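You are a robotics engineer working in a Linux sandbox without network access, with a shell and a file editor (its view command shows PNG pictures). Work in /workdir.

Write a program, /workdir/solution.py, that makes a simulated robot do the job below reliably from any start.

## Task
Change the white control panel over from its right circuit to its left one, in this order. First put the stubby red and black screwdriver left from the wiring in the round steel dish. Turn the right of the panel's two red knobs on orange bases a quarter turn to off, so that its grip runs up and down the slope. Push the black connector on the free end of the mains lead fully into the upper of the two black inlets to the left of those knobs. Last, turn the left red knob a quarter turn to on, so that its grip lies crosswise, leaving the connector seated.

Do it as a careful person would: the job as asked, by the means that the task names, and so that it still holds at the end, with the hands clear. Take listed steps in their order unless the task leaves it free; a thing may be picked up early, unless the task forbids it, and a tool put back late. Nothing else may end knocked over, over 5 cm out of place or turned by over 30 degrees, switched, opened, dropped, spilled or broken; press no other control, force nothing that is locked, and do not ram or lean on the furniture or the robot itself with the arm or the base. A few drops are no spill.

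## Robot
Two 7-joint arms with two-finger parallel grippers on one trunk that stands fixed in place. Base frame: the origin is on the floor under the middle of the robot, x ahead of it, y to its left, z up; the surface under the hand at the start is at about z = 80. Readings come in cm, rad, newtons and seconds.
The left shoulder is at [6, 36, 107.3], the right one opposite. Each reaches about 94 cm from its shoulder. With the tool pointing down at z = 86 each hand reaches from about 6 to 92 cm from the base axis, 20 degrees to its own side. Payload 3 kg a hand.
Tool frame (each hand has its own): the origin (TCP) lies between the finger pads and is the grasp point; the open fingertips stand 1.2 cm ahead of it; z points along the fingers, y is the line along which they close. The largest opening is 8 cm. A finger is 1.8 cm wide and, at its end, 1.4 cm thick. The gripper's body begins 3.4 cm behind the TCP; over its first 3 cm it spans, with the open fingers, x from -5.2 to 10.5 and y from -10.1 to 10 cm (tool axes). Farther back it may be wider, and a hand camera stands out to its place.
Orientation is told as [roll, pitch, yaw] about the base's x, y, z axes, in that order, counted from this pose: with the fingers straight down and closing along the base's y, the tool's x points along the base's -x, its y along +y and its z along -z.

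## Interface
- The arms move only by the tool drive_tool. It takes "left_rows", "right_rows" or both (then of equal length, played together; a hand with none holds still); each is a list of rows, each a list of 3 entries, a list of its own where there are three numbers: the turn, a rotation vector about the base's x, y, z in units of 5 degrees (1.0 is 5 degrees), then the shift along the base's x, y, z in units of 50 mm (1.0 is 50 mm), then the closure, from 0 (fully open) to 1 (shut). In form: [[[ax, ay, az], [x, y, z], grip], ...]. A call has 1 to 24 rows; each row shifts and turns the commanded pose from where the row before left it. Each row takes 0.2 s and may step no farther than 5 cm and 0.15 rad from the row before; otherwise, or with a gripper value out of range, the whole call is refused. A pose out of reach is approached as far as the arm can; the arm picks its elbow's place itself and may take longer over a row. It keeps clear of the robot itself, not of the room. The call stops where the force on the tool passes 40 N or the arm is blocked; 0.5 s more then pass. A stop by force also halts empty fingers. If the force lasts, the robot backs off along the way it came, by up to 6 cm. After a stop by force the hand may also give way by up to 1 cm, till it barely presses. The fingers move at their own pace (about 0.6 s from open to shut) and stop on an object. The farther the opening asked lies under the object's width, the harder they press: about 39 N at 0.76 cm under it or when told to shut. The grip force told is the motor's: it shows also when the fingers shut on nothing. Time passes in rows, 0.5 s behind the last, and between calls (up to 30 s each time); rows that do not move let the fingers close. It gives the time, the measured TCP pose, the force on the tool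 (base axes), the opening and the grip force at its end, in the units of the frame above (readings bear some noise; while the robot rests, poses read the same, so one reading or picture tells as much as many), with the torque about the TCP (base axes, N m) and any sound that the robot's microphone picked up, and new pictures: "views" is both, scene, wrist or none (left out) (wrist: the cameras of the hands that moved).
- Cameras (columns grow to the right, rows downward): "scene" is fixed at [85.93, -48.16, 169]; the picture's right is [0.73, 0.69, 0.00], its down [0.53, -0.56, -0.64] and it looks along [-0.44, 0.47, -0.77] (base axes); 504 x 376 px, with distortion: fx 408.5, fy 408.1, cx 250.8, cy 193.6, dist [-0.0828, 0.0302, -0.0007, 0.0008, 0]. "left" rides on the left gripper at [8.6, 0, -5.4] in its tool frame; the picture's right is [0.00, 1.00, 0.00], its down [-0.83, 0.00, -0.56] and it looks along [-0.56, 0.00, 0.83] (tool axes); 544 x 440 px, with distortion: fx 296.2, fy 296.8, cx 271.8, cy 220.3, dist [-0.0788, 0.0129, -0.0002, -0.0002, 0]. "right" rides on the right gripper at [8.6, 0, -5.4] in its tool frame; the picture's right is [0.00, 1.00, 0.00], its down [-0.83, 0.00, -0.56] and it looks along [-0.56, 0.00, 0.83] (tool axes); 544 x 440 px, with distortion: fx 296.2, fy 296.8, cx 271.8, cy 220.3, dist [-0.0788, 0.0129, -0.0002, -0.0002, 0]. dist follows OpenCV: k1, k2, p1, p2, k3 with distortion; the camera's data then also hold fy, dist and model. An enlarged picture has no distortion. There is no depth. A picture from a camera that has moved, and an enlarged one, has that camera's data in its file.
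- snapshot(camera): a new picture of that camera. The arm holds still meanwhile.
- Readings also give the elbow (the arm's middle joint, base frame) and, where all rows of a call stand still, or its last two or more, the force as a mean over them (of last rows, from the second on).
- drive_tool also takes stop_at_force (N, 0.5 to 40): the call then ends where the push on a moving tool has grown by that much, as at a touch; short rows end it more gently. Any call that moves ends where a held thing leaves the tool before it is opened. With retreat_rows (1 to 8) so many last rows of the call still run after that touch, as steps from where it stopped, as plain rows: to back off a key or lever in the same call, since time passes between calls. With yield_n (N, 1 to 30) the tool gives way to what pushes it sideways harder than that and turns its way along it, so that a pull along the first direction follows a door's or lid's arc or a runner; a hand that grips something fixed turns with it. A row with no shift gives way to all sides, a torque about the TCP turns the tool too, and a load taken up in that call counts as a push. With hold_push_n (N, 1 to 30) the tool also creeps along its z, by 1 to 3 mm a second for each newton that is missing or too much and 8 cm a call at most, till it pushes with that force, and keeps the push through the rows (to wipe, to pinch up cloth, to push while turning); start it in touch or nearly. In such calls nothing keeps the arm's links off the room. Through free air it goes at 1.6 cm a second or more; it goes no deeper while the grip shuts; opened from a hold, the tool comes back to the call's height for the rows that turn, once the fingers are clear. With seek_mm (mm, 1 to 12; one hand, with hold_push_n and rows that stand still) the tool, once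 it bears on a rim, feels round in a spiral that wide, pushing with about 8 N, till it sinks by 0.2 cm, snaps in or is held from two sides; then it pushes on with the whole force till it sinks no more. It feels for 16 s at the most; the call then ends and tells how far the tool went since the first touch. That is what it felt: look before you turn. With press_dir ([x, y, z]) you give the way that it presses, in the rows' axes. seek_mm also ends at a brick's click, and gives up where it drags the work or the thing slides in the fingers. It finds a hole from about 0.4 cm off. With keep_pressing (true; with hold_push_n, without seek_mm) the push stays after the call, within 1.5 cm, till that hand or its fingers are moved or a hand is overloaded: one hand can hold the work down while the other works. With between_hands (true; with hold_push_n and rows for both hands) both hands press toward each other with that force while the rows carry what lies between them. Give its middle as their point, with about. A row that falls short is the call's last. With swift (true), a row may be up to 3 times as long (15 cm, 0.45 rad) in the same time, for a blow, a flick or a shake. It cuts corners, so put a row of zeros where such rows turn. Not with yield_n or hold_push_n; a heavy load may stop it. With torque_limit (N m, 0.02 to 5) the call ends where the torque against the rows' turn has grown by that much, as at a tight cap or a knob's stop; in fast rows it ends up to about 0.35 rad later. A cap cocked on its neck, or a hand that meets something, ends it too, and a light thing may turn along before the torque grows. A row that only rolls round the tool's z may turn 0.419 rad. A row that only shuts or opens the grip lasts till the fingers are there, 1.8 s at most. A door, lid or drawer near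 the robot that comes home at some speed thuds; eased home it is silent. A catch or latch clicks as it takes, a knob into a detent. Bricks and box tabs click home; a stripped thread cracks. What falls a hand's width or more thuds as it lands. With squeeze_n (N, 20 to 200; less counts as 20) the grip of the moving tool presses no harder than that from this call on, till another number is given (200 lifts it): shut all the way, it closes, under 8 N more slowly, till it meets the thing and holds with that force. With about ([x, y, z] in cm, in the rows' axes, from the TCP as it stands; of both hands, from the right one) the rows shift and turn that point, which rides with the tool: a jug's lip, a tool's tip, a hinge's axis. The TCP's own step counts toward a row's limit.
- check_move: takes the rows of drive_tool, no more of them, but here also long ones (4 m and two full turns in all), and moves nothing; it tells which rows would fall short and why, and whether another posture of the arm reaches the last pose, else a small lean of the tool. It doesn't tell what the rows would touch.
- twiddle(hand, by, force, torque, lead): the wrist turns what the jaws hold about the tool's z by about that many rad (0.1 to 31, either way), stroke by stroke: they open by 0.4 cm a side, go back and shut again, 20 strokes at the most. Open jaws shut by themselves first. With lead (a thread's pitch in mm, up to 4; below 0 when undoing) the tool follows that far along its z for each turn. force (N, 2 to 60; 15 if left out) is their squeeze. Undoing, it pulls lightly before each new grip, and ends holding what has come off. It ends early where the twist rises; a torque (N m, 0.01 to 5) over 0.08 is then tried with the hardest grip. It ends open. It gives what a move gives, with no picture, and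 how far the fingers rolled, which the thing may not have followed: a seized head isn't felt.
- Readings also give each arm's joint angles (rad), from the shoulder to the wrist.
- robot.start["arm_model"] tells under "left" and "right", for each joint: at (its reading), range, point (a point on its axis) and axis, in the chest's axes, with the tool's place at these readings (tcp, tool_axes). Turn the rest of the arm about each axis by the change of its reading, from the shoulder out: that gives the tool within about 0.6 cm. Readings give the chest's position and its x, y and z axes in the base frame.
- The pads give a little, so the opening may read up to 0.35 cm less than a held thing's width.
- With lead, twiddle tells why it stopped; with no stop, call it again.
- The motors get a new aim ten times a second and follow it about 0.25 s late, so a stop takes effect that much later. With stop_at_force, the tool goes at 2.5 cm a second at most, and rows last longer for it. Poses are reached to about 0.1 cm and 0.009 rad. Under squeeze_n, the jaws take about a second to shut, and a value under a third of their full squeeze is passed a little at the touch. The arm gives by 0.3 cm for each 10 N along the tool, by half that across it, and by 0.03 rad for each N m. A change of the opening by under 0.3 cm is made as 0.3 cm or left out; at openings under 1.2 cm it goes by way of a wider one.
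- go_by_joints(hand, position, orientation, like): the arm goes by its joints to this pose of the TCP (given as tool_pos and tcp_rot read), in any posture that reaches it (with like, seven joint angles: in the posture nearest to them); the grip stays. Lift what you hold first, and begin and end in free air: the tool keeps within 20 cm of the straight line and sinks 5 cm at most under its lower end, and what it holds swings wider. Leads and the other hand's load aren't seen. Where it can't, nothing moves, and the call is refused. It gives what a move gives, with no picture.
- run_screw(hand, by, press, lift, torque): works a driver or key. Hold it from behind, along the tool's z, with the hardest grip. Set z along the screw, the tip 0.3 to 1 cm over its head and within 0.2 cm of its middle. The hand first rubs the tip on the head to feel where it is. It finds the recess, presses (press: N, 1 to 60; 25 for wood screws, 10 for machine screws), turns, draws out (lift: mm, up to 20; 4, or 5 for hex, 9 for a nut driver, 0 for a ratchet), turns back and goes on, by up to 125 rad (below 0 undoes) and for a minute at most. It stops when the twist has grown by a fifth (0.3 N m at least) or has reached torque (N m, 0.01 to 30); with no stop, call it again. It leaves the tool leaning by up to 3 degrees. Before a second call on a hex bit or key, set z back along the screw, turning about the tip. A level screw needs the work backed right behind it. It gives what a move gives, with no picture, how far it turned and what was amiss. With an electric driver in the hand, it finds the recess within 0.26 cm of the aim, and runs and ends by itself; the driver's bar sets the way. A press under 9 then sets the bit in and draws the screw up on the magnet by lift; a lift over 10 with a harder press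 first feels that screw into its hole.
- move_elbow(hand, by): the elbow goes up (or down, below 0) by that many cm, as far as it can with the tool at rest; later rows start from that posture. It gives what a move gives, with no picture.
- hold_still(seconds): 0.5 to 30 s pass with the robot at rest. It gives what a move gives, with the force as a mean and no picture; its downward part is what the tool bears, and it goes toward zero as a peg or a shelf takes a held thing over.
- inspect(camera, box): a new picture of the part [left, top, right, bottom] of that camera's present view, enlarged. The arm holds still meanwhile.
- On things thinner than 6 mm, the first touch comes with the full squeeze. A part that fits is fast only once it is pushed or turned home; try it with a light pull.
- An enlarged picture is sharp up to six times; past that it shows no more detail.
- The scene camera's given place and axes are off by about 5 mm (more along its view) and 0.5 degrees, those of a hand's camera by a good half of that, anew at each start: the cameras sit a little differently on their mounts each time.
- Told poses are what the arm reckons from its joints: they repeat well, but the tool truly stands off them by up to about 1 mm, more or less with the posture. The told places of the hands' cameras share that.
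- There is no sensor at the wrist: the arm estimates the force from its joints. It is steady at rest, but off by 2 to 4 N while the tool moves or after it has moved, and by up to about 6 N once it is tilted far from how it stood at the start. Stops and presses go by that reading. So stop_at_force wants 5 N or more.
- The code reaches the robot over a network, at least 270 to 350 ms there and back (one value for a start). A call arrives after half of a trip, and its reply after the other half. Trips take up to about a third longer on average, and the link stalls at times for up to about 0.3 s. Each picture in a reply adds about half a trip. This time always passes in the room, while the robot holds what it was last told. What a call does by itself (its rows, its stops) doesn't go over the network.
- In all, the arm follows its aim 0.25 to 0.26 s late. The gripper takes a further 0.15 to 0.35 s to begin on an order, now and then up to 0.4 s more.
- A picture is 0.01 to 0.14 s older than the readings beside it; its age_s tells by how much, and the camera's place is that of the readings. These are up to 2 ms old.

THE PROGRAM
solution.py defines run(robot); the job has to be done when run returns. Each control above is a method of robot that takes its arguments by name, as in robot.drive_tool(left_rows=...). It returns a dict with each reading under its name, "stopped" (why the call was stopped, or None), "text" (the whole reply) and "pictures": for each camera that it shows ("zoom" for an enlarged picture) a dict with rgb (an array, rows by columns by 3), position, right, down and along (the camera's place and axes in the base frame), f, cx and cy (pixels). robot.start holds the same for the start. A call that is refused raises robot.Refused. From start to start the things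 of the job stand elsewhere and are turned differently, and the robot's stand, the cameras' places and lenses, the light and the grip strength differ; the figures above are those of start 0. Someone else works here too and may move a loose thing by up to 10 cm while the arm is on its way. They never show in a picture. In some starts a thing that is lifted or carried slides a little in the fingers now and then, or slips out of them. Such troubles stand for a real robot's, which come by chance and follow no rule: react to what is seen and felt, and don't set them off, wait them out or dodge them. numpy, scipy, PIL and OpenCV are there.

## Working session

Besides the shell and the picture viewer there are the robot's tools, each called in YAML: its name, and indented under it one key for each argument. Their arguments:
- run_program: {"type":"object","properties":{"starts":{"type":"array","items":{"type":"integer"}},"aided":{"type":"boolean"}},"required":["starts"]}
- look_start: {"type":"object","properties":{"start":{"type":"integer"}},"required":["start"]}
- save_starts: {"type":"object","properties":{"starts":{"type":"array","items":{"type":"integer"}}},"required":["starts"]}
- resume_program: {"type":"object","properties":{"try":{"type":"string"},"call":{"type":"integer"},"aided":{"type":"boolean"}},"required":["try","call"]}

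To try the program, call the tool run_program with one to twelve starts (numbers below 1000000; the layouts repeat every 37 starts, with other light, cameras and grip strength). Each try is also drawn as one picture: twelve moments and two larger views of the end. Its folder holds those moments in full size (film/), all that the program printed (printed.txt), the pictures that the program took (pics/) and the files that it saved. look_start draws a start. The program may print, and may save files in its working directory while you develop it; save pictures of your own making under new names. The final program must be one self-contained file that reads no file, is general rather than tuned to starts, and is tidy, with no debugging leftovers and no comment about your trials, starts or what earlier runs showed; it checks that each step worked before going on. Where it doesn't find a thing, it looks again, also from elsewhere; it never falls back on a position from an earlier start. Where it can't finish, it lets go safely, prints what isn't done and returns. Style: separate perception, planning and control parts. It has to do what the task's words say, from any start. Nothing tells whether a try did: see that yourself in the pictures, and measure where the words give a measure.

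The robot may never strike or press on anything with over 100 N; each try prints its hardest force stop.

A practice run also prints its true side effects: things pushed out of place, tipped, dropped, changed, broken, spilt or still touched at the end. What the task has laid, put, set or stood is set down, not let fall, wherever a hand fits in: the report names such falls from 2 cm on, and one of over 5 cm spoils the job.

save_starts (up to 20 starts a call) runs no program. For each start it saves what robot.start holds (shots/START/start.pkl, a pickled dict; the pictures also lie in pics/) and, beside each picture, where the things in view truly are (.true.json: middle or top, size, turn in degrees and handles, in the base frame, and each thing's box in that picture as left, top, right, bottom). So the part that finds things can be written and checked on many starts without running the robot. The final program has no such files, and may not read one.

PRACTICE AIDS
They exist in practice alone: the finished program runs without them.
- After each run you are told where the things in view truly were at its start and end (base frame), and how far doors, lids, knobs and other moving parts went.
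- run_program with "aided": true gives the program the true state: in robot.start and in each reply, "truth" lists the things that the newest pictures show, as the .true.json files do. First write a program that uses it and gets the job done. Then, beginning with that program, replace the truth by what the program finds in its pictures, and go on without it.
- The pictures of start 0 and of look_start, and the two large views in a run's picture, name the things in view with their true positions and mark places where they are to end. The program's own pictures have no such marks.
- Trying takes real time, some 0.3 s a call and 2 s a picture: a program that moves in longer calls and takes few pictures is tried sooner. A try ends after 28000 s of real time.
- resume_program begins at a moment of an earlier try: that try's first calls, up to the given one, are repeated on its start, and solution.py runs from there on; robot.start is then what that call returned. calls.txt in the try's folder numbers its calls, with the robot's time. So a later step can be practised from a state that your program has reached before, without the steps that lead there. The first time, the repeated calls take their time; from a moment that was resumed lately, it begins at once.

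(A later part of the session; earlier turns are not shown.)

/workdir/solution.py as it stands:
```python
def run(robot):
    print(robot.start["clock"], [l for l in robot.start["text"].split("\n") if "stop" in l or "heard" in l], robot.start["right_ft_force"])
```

resume_program:
  try: "030_start69"
  call: 61

```text
start 69: the program ran to its end; ended at 138 s after 0 calls; force stops 1, the hardest at 40 N; side effects: lead connector is still touched; lead cord is still touched; picture: runs/034_start69/film.png
truly, at the start (base frame, cm): stubby screwdriver middle [24.5, -5.0, 81.6], turned -39.0 degrees; steel parts dish middle [34.8, -28.6, 82.1], turned -61.0 degrees; right isolator knob middle [74.1, -22.6, 100.6], turned to 90.0 degrees (shut 0.0, open 90.0); mains lead connector middle [47.8, 24.4, 81.0], turned 0.0 degrees; upper power inlet middle [77.4, -4.9, 99.6], turned -90.0 degrees; left isolator knob middle [74.0, -14.3, 100.6], turned to 0.0 degrees (shut 0.0, open 90.0); fifth selector knob middle [80.0, -23.2, 105.3], turned to 0.0 degrees (shut 0.0, open 45.0); first selector knob middle [80.0, 3.6, 105.3], turned to 0.0 degrees (shut 0.0, open 45.0); fourth selector knob middle [80.0, -16.5, 105.3], turned to 0.0 degrees (shut 0.0, open 45.0); first breaker switch middle [85.2, 4.4, 109.5], turned to -0.0 degrees (shut 0.0, open 76.0); second breaker switch middle [85.2, 2.6, 109.5], turned to -0.0 degrees (shut 0.0, open 76.0)
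truly, at the end (base frame, cm): stubby screwdriver middle [35.2, -28.8, 83.0], turned -37.0 degrees; steel parts dish middle [34.8, -28.6, 82.1], turned -61.0 degrees; right isolator knob middle [74.1, -22.6, 100.6], turned to 0.4 degrees (shut 0.0, open 90.0); mains lead connector middle [50.6, 7.6, 99.0], turned -35.0 degrees; upper power inlet middle [77.4, -4.9, 99.6], turned -90.0 degrees; left isolator knob middle [74.0, -14.3, 100.6], turned to 0.0 degrees (shut 0.0, open 90.0); mains lead middle [50.7, 8.2, 84.0]; steel armature plate middle [68.6, -15.1, 92.0], turned -90.0 degrees; first selector knob middle [80.0, 3.6, 105.3], turned to 0.0 degrees (shut 0.0, open 45.0); second selector knob middle [80.0, -3.1, 105.3], turned to 0.0 degrees (shut 0.0, open 45.0); third selector knob middle [80.0, -9.8, 105.3], turned to 0.0 degrees (shut 0.0, open 45.0); first breaker switch middle [85.2, 4.4, 109.5], turned to -0.0 degrees (shut 0.0, open 76.0); second breaker switch middle [85.2, 2.6, 109.5], turned to -0.0 degrees (shut 0.0, open 76.0); third breaker switch middle [85.2, 0.8, 109.5], turned to -0.0 degrees (shut 0.0, open 76.0); fourth breaker switch middle [85.2, -1.0, 109.5], turned to -0.0 degrees (shut 0.0, open 76.0); fifth breaker switch middle [85.2, -2.8, 109.5], turned to -0.0 degrees (shut 0.0, open 76.0)
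truly, parts that move: right isolator knob turns from 0 (shut) to 90 (open) degrees: 90 at the start, -0 to 90 on the way, 0.4 at the end; left isolator knob turns from 0 (shut) to 90 (open) degrees: 0 at the start, 0 to 0 on the way, 0 at the end; fifth selector knob turns from 0 (shut) to 45 (open) degrees: 0 at the start, 0 to 0 on the way, 0 at the end; first selector knob turns from 0 (shut) to 45 (open) degrees: 0 at the start, 0 to 0 on the way, 0 at the end; fourth selector knob turns from 0 (shut) to 45 (open) degrees: 0 at the start, 0 to 0 on the way, 0 at the end; first breaker switch turns from 0 (shut) to 76 (open) degrees: -0 at the start, -0 to -0 on the way, -0 at the end; second breaker switch turns from 0 (shut) to 76 (open) degrees: -0 at the start, -0 to -0 on the way, -0 at the end; supply changeover knob turns from -45 (shut) to 45 (open) degrees: -45 at the start, -45 to -45 on the way, -45 at the end
137.4 ['stops so far: 1, the hardest at 40 N'] [4.9, -0.3, -1.8]
```

resume_program:
  try: "030_start69"
  call: 74

```text
start 69: the program ran to its end; ended at 161 s after 0 calls; force stops 0; side effects: lead connector is still touched; lead cord is still touched; picture: runs/035_start69/film.png
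truly, at the start (base frame, cm): stubby screwdriver middle [24.5, -5.0, 81.6], turned -39.0 degrees; steel parts dish middle [34.8, -28.6, 82.1], turned -61.0 degrees; right isolator knob middle [74.1, -22.6, 100.6], turned to 90.0 degrees (shut 0.0, open 90.0); mains lead connector middle [47.8, 24.4, 81.0], turned 0.0 degrees; upper power inlet middle [77.4, -4.9, 99.6], turned -90.0 degrees; left isolator knob middle [74.0, -14.3, 100.6], turned to 0.0 degrees (shut 0.0, open 90.0); fifth selector knob middle [80.0, -23.2, 105.3], turned to 0.0 degrees (shut 0.0, open 45.0); first selector knob middle [80.0, 3.6, 105.3], turned to 0.0 degrees (shut 0.0, open 45.0); fourth selector knob middle [80.0, -16.5, 105.3], turned to 0.0 degrees (shut 0.0, open 45.0); first breaker switch middle [85.2, 4.4, 109.5], turned to -0.0 degrees (shut 0.0, open 76.0); second breaker switch middle [85.2, 2.6, 109.5], turned to -0.0 degrees (shut 0.0, open 76.0)
truly, at the end (base frame, cm): stubby screwdriver middle [35.2, -28.8, 83.0], turned -37.0 degrees; steel parts dish middle [34.8, -28.6, 82.1], turned -61.0 degrees; right isolator knob middle [74.1, -22.6, 100.6], turned to 0.4 degrees (shut 0.0, open 90.0); mains lead connector middle [74.4, -5.0, 102.7], turned -89.0 degrees; upper power inlet middle [77.4, -4.9, 99.6], turned -90.0 degrees; left isolator knob middle [74.0, -14.3, 100.6], turned to 0.0 degrees (shut 0.0, open 90.0); second selector knob middle [80.0, -3.1, 105.3], turned to 0.0 degrees (shut 0.0, open 45.0); third selector knob middle [80.0, -9.8, 105.3], turned to 0.0 degrees (shut 0.0, open 45.0); first selector knob middle [80.0, 3.6, 105.3], turned to 0.0 degrees (shut 0.0, open 45.0); sixth breaker switch middle [85.2, -4.6, 109.5], turned to -0.0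 degrees (shut 0.0, open 76.0); fourth selector knob middle [80.0, -16.5, 105.3], turned to 0.0 degrees (shut 0.0, open 45.0); seventh breaker switch middle [85.2, -6.4, 109.5], turned to -0.0 degrees (shut 0.0, open 76.0); fifth breaker switch middle [85.2, -2.8, 109.5], turned to -0.0 degrees (shut 0.0, open 76.0); eighth breaker switch middle [85.2, -8.2, 109.5], turned to -0.0 degrees (shut 0.0, open 76.0); fourth breaker switch middle [85.2, -1.0, 109.5], turned to -0.0 degrees (shut 0.0, open 76.0); ninth breaker switch middle [85.2, -10.0, 109.5], turned to -0.0 degrees (shut 0.0, open 76.0)
truly, parts that move: right isolator knob turns from 0 (shut) to 90 (open) degrees: 90 at the start, 0.4 to 90 on the way, 0.4 at the end; left isolator knob turns from 0 (shut) to 90 (open) degrees: 0 at the start, 0 to 0 on the way, 0 at the end; fifth selector knob turns from 0 (shut) to 45 (open) degrees: 0 at the start, 0 to 0 on the way, 0 at the end; first selector knob turns from 0 (shut) to 45 (open) degrees: 0 at the start, 0 to 0 on the way, 0 at the end; fourth selector knob turns from 0 (shut) to 45 (open) degrees: 0 at the start, 0 to 0 on the way, 0 at the end; first breaker switch turns from 0 (shut) to 76 (open) degrees: -0 at the start, -0 to -0 on the way, -0 at the end; second breaker switch turns from 0 (shut) to 76 (open) degrees: -0 at the start, -0 to -0 on the way, -0 at the end; second selector knob turns from 0 (shut) to 45 (open) degrees: 0 at the start, 0 to 0 on the way, 0 at the end
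161.1 ['stops so far: 1, the hardest at 40 N', "stopped in row 4 (right hand): the force on the tool changed by as much as was asked; the commanded pose now lies on the row's line, as far along as the tool got"] [2.3, 1.7, -1.2]
```

```bash
cd /workdir && sed -n 1,61p runs/030_start69/calls.txt | tr '\n' ';'
```

```text
1 2.5 s go_by_joints;2 2.9 s snapshot;3 8.2 s go_by_joints;4 8.6 s snapshot;5 16.5 s go_by_joints;6 18.8 s go_by_joints;7 20.4 s drive_tool;8 22.2 s drive_tool;9 22.6 s snapshot;10 25.1 s drive_tool;11 28.8 s drive_tool;12 30.7 s drive_tool;13 32.7 s drive_tool;14 35.8 s drive_tool;15 36.8 s drive_tool;16 37.2 s snapshot;17 39.4 s drive_tool;18 43.2 s drive_tool;19 44.8 s drive_tool;20 47.7 s drive_tool;21 51.0 s go_by_joints;22 53.9 s go_by_joints;23 54.2 s snapshot;24 59.5 s go_by_joints;25 61.3 s drive_tool;26 61.6 s snapshot;27 63.1 s inspect;28 65.4 s drive_tool;29 65.8 s snapshot;30 67.3 s inspect;31 69.5 s drive_tool;32 72.2 s drive_tool;33 74.8 s drive_tool;34 76.2 s drive_tool;35 79.9 s drive_tool;36 81.7 s drive_tool;37 83.5 s drive_tool;38 86.0 s drive_tool;39 86.4 s snapshot;40 88.0 s inspect;41 94.6 s go_by_joints;42 97.7 s go_by_joints;43 99.5 s drive_tool;44 101.3 s drive_tool;45 101.6 s snapshot;46 102.8 s inspect;47 106.1 s drive_tool;48 109.4 s go_by_joints;49 111.2 s drive_tool;50 111.6 s snapshot;51 114.1 s drive_tool;52 117.7 s drive_tool;53 119.4 s drive_tool;54 121.6 s drive_tool;55 124.2 s drive_tool;56 127.5 s go_by_joints;57 129.1 s drive_tool;58 129.4 s inspect;59 132.3 s drive_tool;60 133.8 s drive_tool;61 137.4 s drive_tool;
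```

resume_program:
  try: "030_start69"
  call: 35

```text
start 69: the program ran to its end; ended at 80 s after 0 calls; force stops 0; side effects: iso b is still touched; picture: runs/036_start69/film.png
truly, at the start (base frame, cm): stubby screwdriver middle [24.5, -5.0, 81.6], turned -39.0 degrees; steel parts dish middle [34.8, -28.6, 82.1], turned -61.0 degrees; right isolator knob middle [74.1, -22.6, 100.6], turned to 90.0 degrees (shut 0.0, open 90.0); mains lead connector middle [47.8, 24.4, 81.0], turned 0.0 degrees; upper power inlet middle [77.4, -4.9, 99.6], turned -90.0 degrees; left isolator knob middle [74.0, -14.3, 100.6], turned to 0.0 degrees (shut 0.0, open 90.0); fifth selector knob middle [80.0, -23.2, 105.3], turned to 0.0 degrees (shut 0.0, open 45.0); first selector knob middle [80.0, 3.6, 105.3], turned to 0.0 degrees (shut 0.0, open 45.0); fourth selector knob middle [80.0, -16.5, 105.3], turned to 0.0 degrees (shut 0.0, open 45.0); first breaker switch middle [85.2, 4.4, 109.5], turned to -0.0 degrees (shut 0.0, open 76.0); second breaker switch middle [85.2, 2.6, 109.5], turned to -0.0 degrees (shut 0.0, open 76.0)
truly, at the end (base frame, cm): stubby screwdriver middle [35.2, -28.8, 83.0], turned -37.0 degrees; steel parts dish middle [34.8, -28.6, 82.1], turned -61.0 degrees; right isolator knob middle [74.1, -22.6, 100.6], turned to -0.0 degrees (shut 0.0, open 90.0); mains lead connector middle [47.8, 24.4, 81.0], turned 0.0 degrees; upper power inlet middle [77.4, -4.9, 99.6], turned -90.0 degrees; left isolator knob middle [74.0, -14.3, 100.6], turned to 0.0 degrees (shut 0.0, open 90.0); fifth selector knob middle [80.0, -23.2, 105.3], turned to 0.0 degrees (shut 0.0, open 45.0); fourth selector knob middle [80.0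, -16.5, 105.3], turned to 0.0 degrees (shut 0.0, open 45.0); steel armature plate middle [68.6, -15.1, 92.0], turned -90.0 degrees; supply changeover knob middle [76.0, -32.1, 90.5], turned to -45.0 degrees (shut -45.0, open 45.0); third selector knob middle [80.0, -9.8, 105.3], turned to 0.0 degrees (shut 0.0, open 45.0); earth leakage switch middle [85.2, -17.5, 109.5], turned to -0.0 degrees (shut 0.0, open 76.0); twelfth breaker switch middle [85.2, -15.4, 109.5], turned to -0.0 degrees (shut 0.0, open 76.0); eleventh breaker switch middle [85.2, -13.6, 109.5], turned to -0.0 degrees (shut 0.0, open 76.0); tenth breaker switch middle [85.2, -11.8, 109.5], turned to -0.0 degrees (shut 0.0, open 76.0); orange earth leakage test button middle [87.8, -17.4, 111.6], slid to -0.0 (shut 0.0, open 0.2)
truly, parts that move: right isolator knob turns from 0 (shut) to 90 (open) degrees: 90 at the start, -0 to 90 on the way, -0 at the end; left isolator knob turns from 0 (shut) to 90 (open) degrees: 0 at the start, 0 to 0 on the way, 0 at the end; fifth selector knob turns from 0 (shut) to 45 (open) degrees: 0 at the start, 0 to 0 on the way, 0 at the end; first selector knob turns from 0 (shut) to 45 (open) degrees: 0 at the start, 0 to 0 on the way, 0 at the end; fourth selector knob turns from 0 (shut) to 45 (open) degrees: 0 at the start, 0 to 0 on the way, 0 at the end; first breaker switch turns from 0 (shut) to 76 (open) degrees: -0 at the start, -0 to -0 on the way, -0 at the end; second breaker switch turns from 0 (shut) to 76 (open) degrees: -0 at the start, -0 to -0 on the way, -0 at the end; supply changeover knob turns from -45 (shut) to 45 (open) degrees: -45 at the start, -45 to -45 on the way, -45 at the end
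79.9 ['heard: click'] [-2.0, -0.4, -2.7]
```

resume_program:
  try: "030_start69"
  call: 53

```text
start 69: the program ran to its end; ended at 120 s after 0 calls; force stops 1, the hardest at 40 N; side effects: lead connector is still touched; picture: runs/037_start69/film.png
truly, at the start (base frame, cm): stubby screwdriver middle [24.5, -5.0, 81.6], turned -39.0 degrees; steel parts dish middle [34.8, -28.6, 82.1], turned -61.0 degrees; right isolator knob middle [74.1, -22.6, 100.6], turned to 90.0 degrees (shut 0.0, open 90.0); mains lead connector middle [47.8, 24.4, 81.0], turned 0.0 degrees; upper power inlet middle [77.4, -4.9, 99.6], turned -90.0 degrees; left isolator knob middle [74.0, -14.3, 100.6], turned to 0.0 degrees (shut 0.0, open 90.0); fifth selector knob middle [80.0, -23.2, 105.3], turned to 0.0 degrees (shut 0.0, open 45.0); first selector knob middle [80.0, 3.6, 105.3], turned to 0.0 degrees (shut 0.0, open 45.0); fourth selector knob middle [80.0, -16.5, 105.3], turned to 0.0 degrees (shut 0.0, open 45.0); first breaker switch middle [85.2, 4.4, 109.5], turned to -0.0 degrees (shut 0.0, open 76.0); second breaker switch middle [85.2, 2.6, 109.5], turned to -0.0 degrees (shut 0.0, open 76.0)
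truly, at the end (base frame, cm): stubby screwdriver middle [35.2, -28.8, 83.0], turned -37.0 degrees; steel parts dish middle [34.8, -28.6, 82.1], turned -61.0 degrees; right isolator knob middle [74.1, -22.6, 100.6], turned to 0.4 degrees (shut 0.0, open 90.0); mains lead connector middle [47.8, 24.4, 81.0], turned 0.0 degrees; upper power inlet middle [77.4, -4.9, 99.6], turned -90.0 degrees; left isolator knob middle [74.0, -14.3, 100.6], turned to 0.0 degrees (shut 0.0, open 90.0); mains lead middle [51.9, 11.6, 80.5]; bench socket knob middle [57.0, 47.5, 83.2], turned to 45.0 degrees (shut -45.0, open 45.0); mains lead plug middle [53.3, 55.0, 82.5], turned -90.0 degrees; fuse test button middle [69.8, 50.0, 87.6], slid to -0.0 (shut 0.0, open 0.4); sponge middle [50.0, 65.0, 81.6]
truly, parts that move: right isolator knob turns from 0 (shut) to 90 (open) degrees: 90 at the start, -0 to 90 on the way, 0.4 at the end; left isolator knob turns from 0 (shut) to 90 (open) degrees: 0 at the start, 0 to 0 on the way, 0 at the end; fifth selector knob turns from 0 (shut) to 45 (open) degrees: 0 at the start, 0 to 0 on the way, 0 at the end; first selector knob turns from 0 (shut) to 45 (open) degrees: 0 at the start, 0 to 0 on the way, 0 at the end; fourth selector knob turns from 0 (shut) to 45 (open) degrees: 0 at the start, 0 to 0 on the way, 0 at the end; first breaker switch turns from 0 (shut) to 76 (open) degrees: -0 at the start, -0 to -0 on the way, -0 at the end; second breaker switch turns from 0 (shut) to 76 (open) degrees: -0 at the start, -0 to -0 on the way, -0 at the end; supply changeover knob turns from -45 (shut) to 45 (open) degrees: -45 at the start, -45 to -45 on the way, -45 at the end
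119.4 ['stops so far: 1, the hardest at 40 N'] [0.1, -0.7, -1.0]
```

resume_program:
  try: "030_start69"
  call: 36

```text
start 69: the program ran to its end; ended at 82 s after 0 calls; force stops 1, the hardest at 40 N; side effects: iso b is still touched; picture: runs/038_start69/film.png
truly, at the start (base frame, cm): stubby screwdriver middle [24.5, -5.0, 81.6], turned -39.0 degrees; steel parts dish middle [34.8, -28.6, 82.1], turned -61.0 degrees; right isolator knob middle [74.1, -22.6, 100.6], turned to 90.0 degrees (shut 0.0, open 90.0); mains lead connector middle [47.8, 24.4, 81.0], turned 0.0 degrees; upper power inlet middle [77.4, -4.9, 99.6], turned -90.0 degrees; left isolator knob middle [74.0, -14.3, 100.6], turned to 0.0 degrees (shut 0.0, open 90.0); fifth selector knob middle [80.0, -23.2, 105.3], turned to 0.0 degrees (shut 0.0, open 45.0); first selector knob middle [80.0, 3.6, 105.3], turned to 0.0 degrees (shut 0.0, open 45.0); fourth selector knob middle [80.0, -16.5, 105.3], turned to 0.0 degrees (shut 0.0, open 45.0); first breaker switch middle [85.2, 4.4, 109.5], turned to -0.0 degrees (shut 0.0, open 76.0); second breaker switch middle [85.2, 2.6, 109.5], turned to -0.0 degrees (shut 0.0, open 76.0)
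truly, at the end (base frame, cm): stubby screwdriver middle [35.2, -28.8, 83.0], turned -37.0 degrees; steel parts dish middle [34.8, -28.6, 82.1], turned -61.0 degrees; right isolator knob middle [74.1, -22.6, 100.6], turned to 0.4 degrees (shut 0.0, open 90.0); mains lead connector middle [47.8, 24.4, 81.0], turned 0.0 degrees; upper power inlet middle [77.4, -4.9, 99.6], turned -90.0 degrees; left isolator knob middle [74.0, -14.3, 100.6], turned to 0.0 degrees (shut 0.0, open 90.0); fifth selector knob middle [80.0, -23.2, 105.3], turned to 0.0 degrees (shut 0.0, open 45.0); fourth selector knob middle [80.0, -16.5, 105.3], turned to 0.0 degrees (shut 0.0, open 45.0); steel armature plate middle [68.6, -15.1, 92.0], turned -90.0 degrees; supply changeover knob middle [76.0, -32.1, 90.5], turned to -45.0 degrees (shut -45.0, open 45.0); third selector knob middle [80.0, -9.8, 105.3], turned to 0.0 degrees (shut 0.0, open 45.0); earth leakage switch middle [85.2, -17.5, 109.5], turned to -0.0 degrees (shut 0.0, open 76.0); twelfth breaker switch middle [85.2, -15.4, 109.5], turned to -0.0 degrees (shut 0.0, open 76.0); eleventh breaker switch middle [85.2, -13.6, 109.5], turned to -0.0 degrees (shut 0.0, open 76.0); tenth breaker switch middle [85.2, -11.8, 109.5], turned to -0.0 degrees (shut 0.0, open 76.0); orange earth leakage test button middle [87.8, -17.4, 111.6], slid to -0.0 (shut 0.0, open 0.2)
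truly, parts that move: right isolator knob turns from 0 (shut) to 90 (open) degrees: 90 at the start, -0 to 90 on the way, 0.4 at the end; left isolator knob turns from 0 (shut) to 90 (open) degrees: 0 at the start, 0 to 0 on the way, 0 at the end; fifth selector knob turns from 0 (shut) to 45 (open) degrees: 0 at the start, 0 to 0 on the way, 0 at the end; first selector knob turns from 0 (shut) to 45 (open) degrees: 0 at the start, 0 to 0 on the way, 0 at the end; fourth selector knob turns from 0 (shut) to 45 (open) degrees: 0 at the start, 0 to 0 on the way, 0 at the end; first breaker switch turns from 0 (shut) to 76 (open) degrees: -0 at the start, -0 to -0 on the way, -0 at the end; second breaker switch turns from 0 (shut) to 76 (open) degrees: -0 at the start, -0 to -0 on the way, -0 at the end; supply changeover knob turns from -45 (shut) to 45 (open) degrees: -45 at the start, -45 to -45 on the way, -45 at the end
81.7 ['stops so far: 1, the hardest at 40 N', 'stopped in row 1 (right hand): the force on the tool passed its limit at 40 N (the readings are from after the stop); the commanded pose is now the measured one'] [1.7, 2.5, 0.1]
```

```bash
cd /workdir && cp final_v1.py solution.py && cmp solution.py runs/031_start32567/solution.py && cmp solution.py runs/030_start66/solution.py && python -m py_compile solution.py && md5sum solution.py && tail -14 solution.py && grep -c "Setback" runs/03[01]_*/printed.txt | grep -v ":0"
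```

```text
27de7dac4713009d7fd3eed25266cc55  solution.py
        return False


def run(robot):
    job = Job(robot)
    steps = [("find the panel", job.prepare),
             ("put the screwdriver in the dish", job.stow_screwdriver),
             ("turn the right knob off", job.switch_off),
             ("plug the connector into the upper inlet", job.plug_in),
             ("turn the left knob on", job.switch_on)]
    while steps and job.persist(steps[0][1]):
        steps.pop(0)
    job.pilot.free_hands()
    print("Not done: " + "; ".join(name for name, _ in steps) if steps else "The job is done.")
runs/030_start70/printed.txt:1
runs/030_start71/printed.txt:1
runs/030_start73/printed.txt:1
runs/031_start21456/printed.txt:2
```

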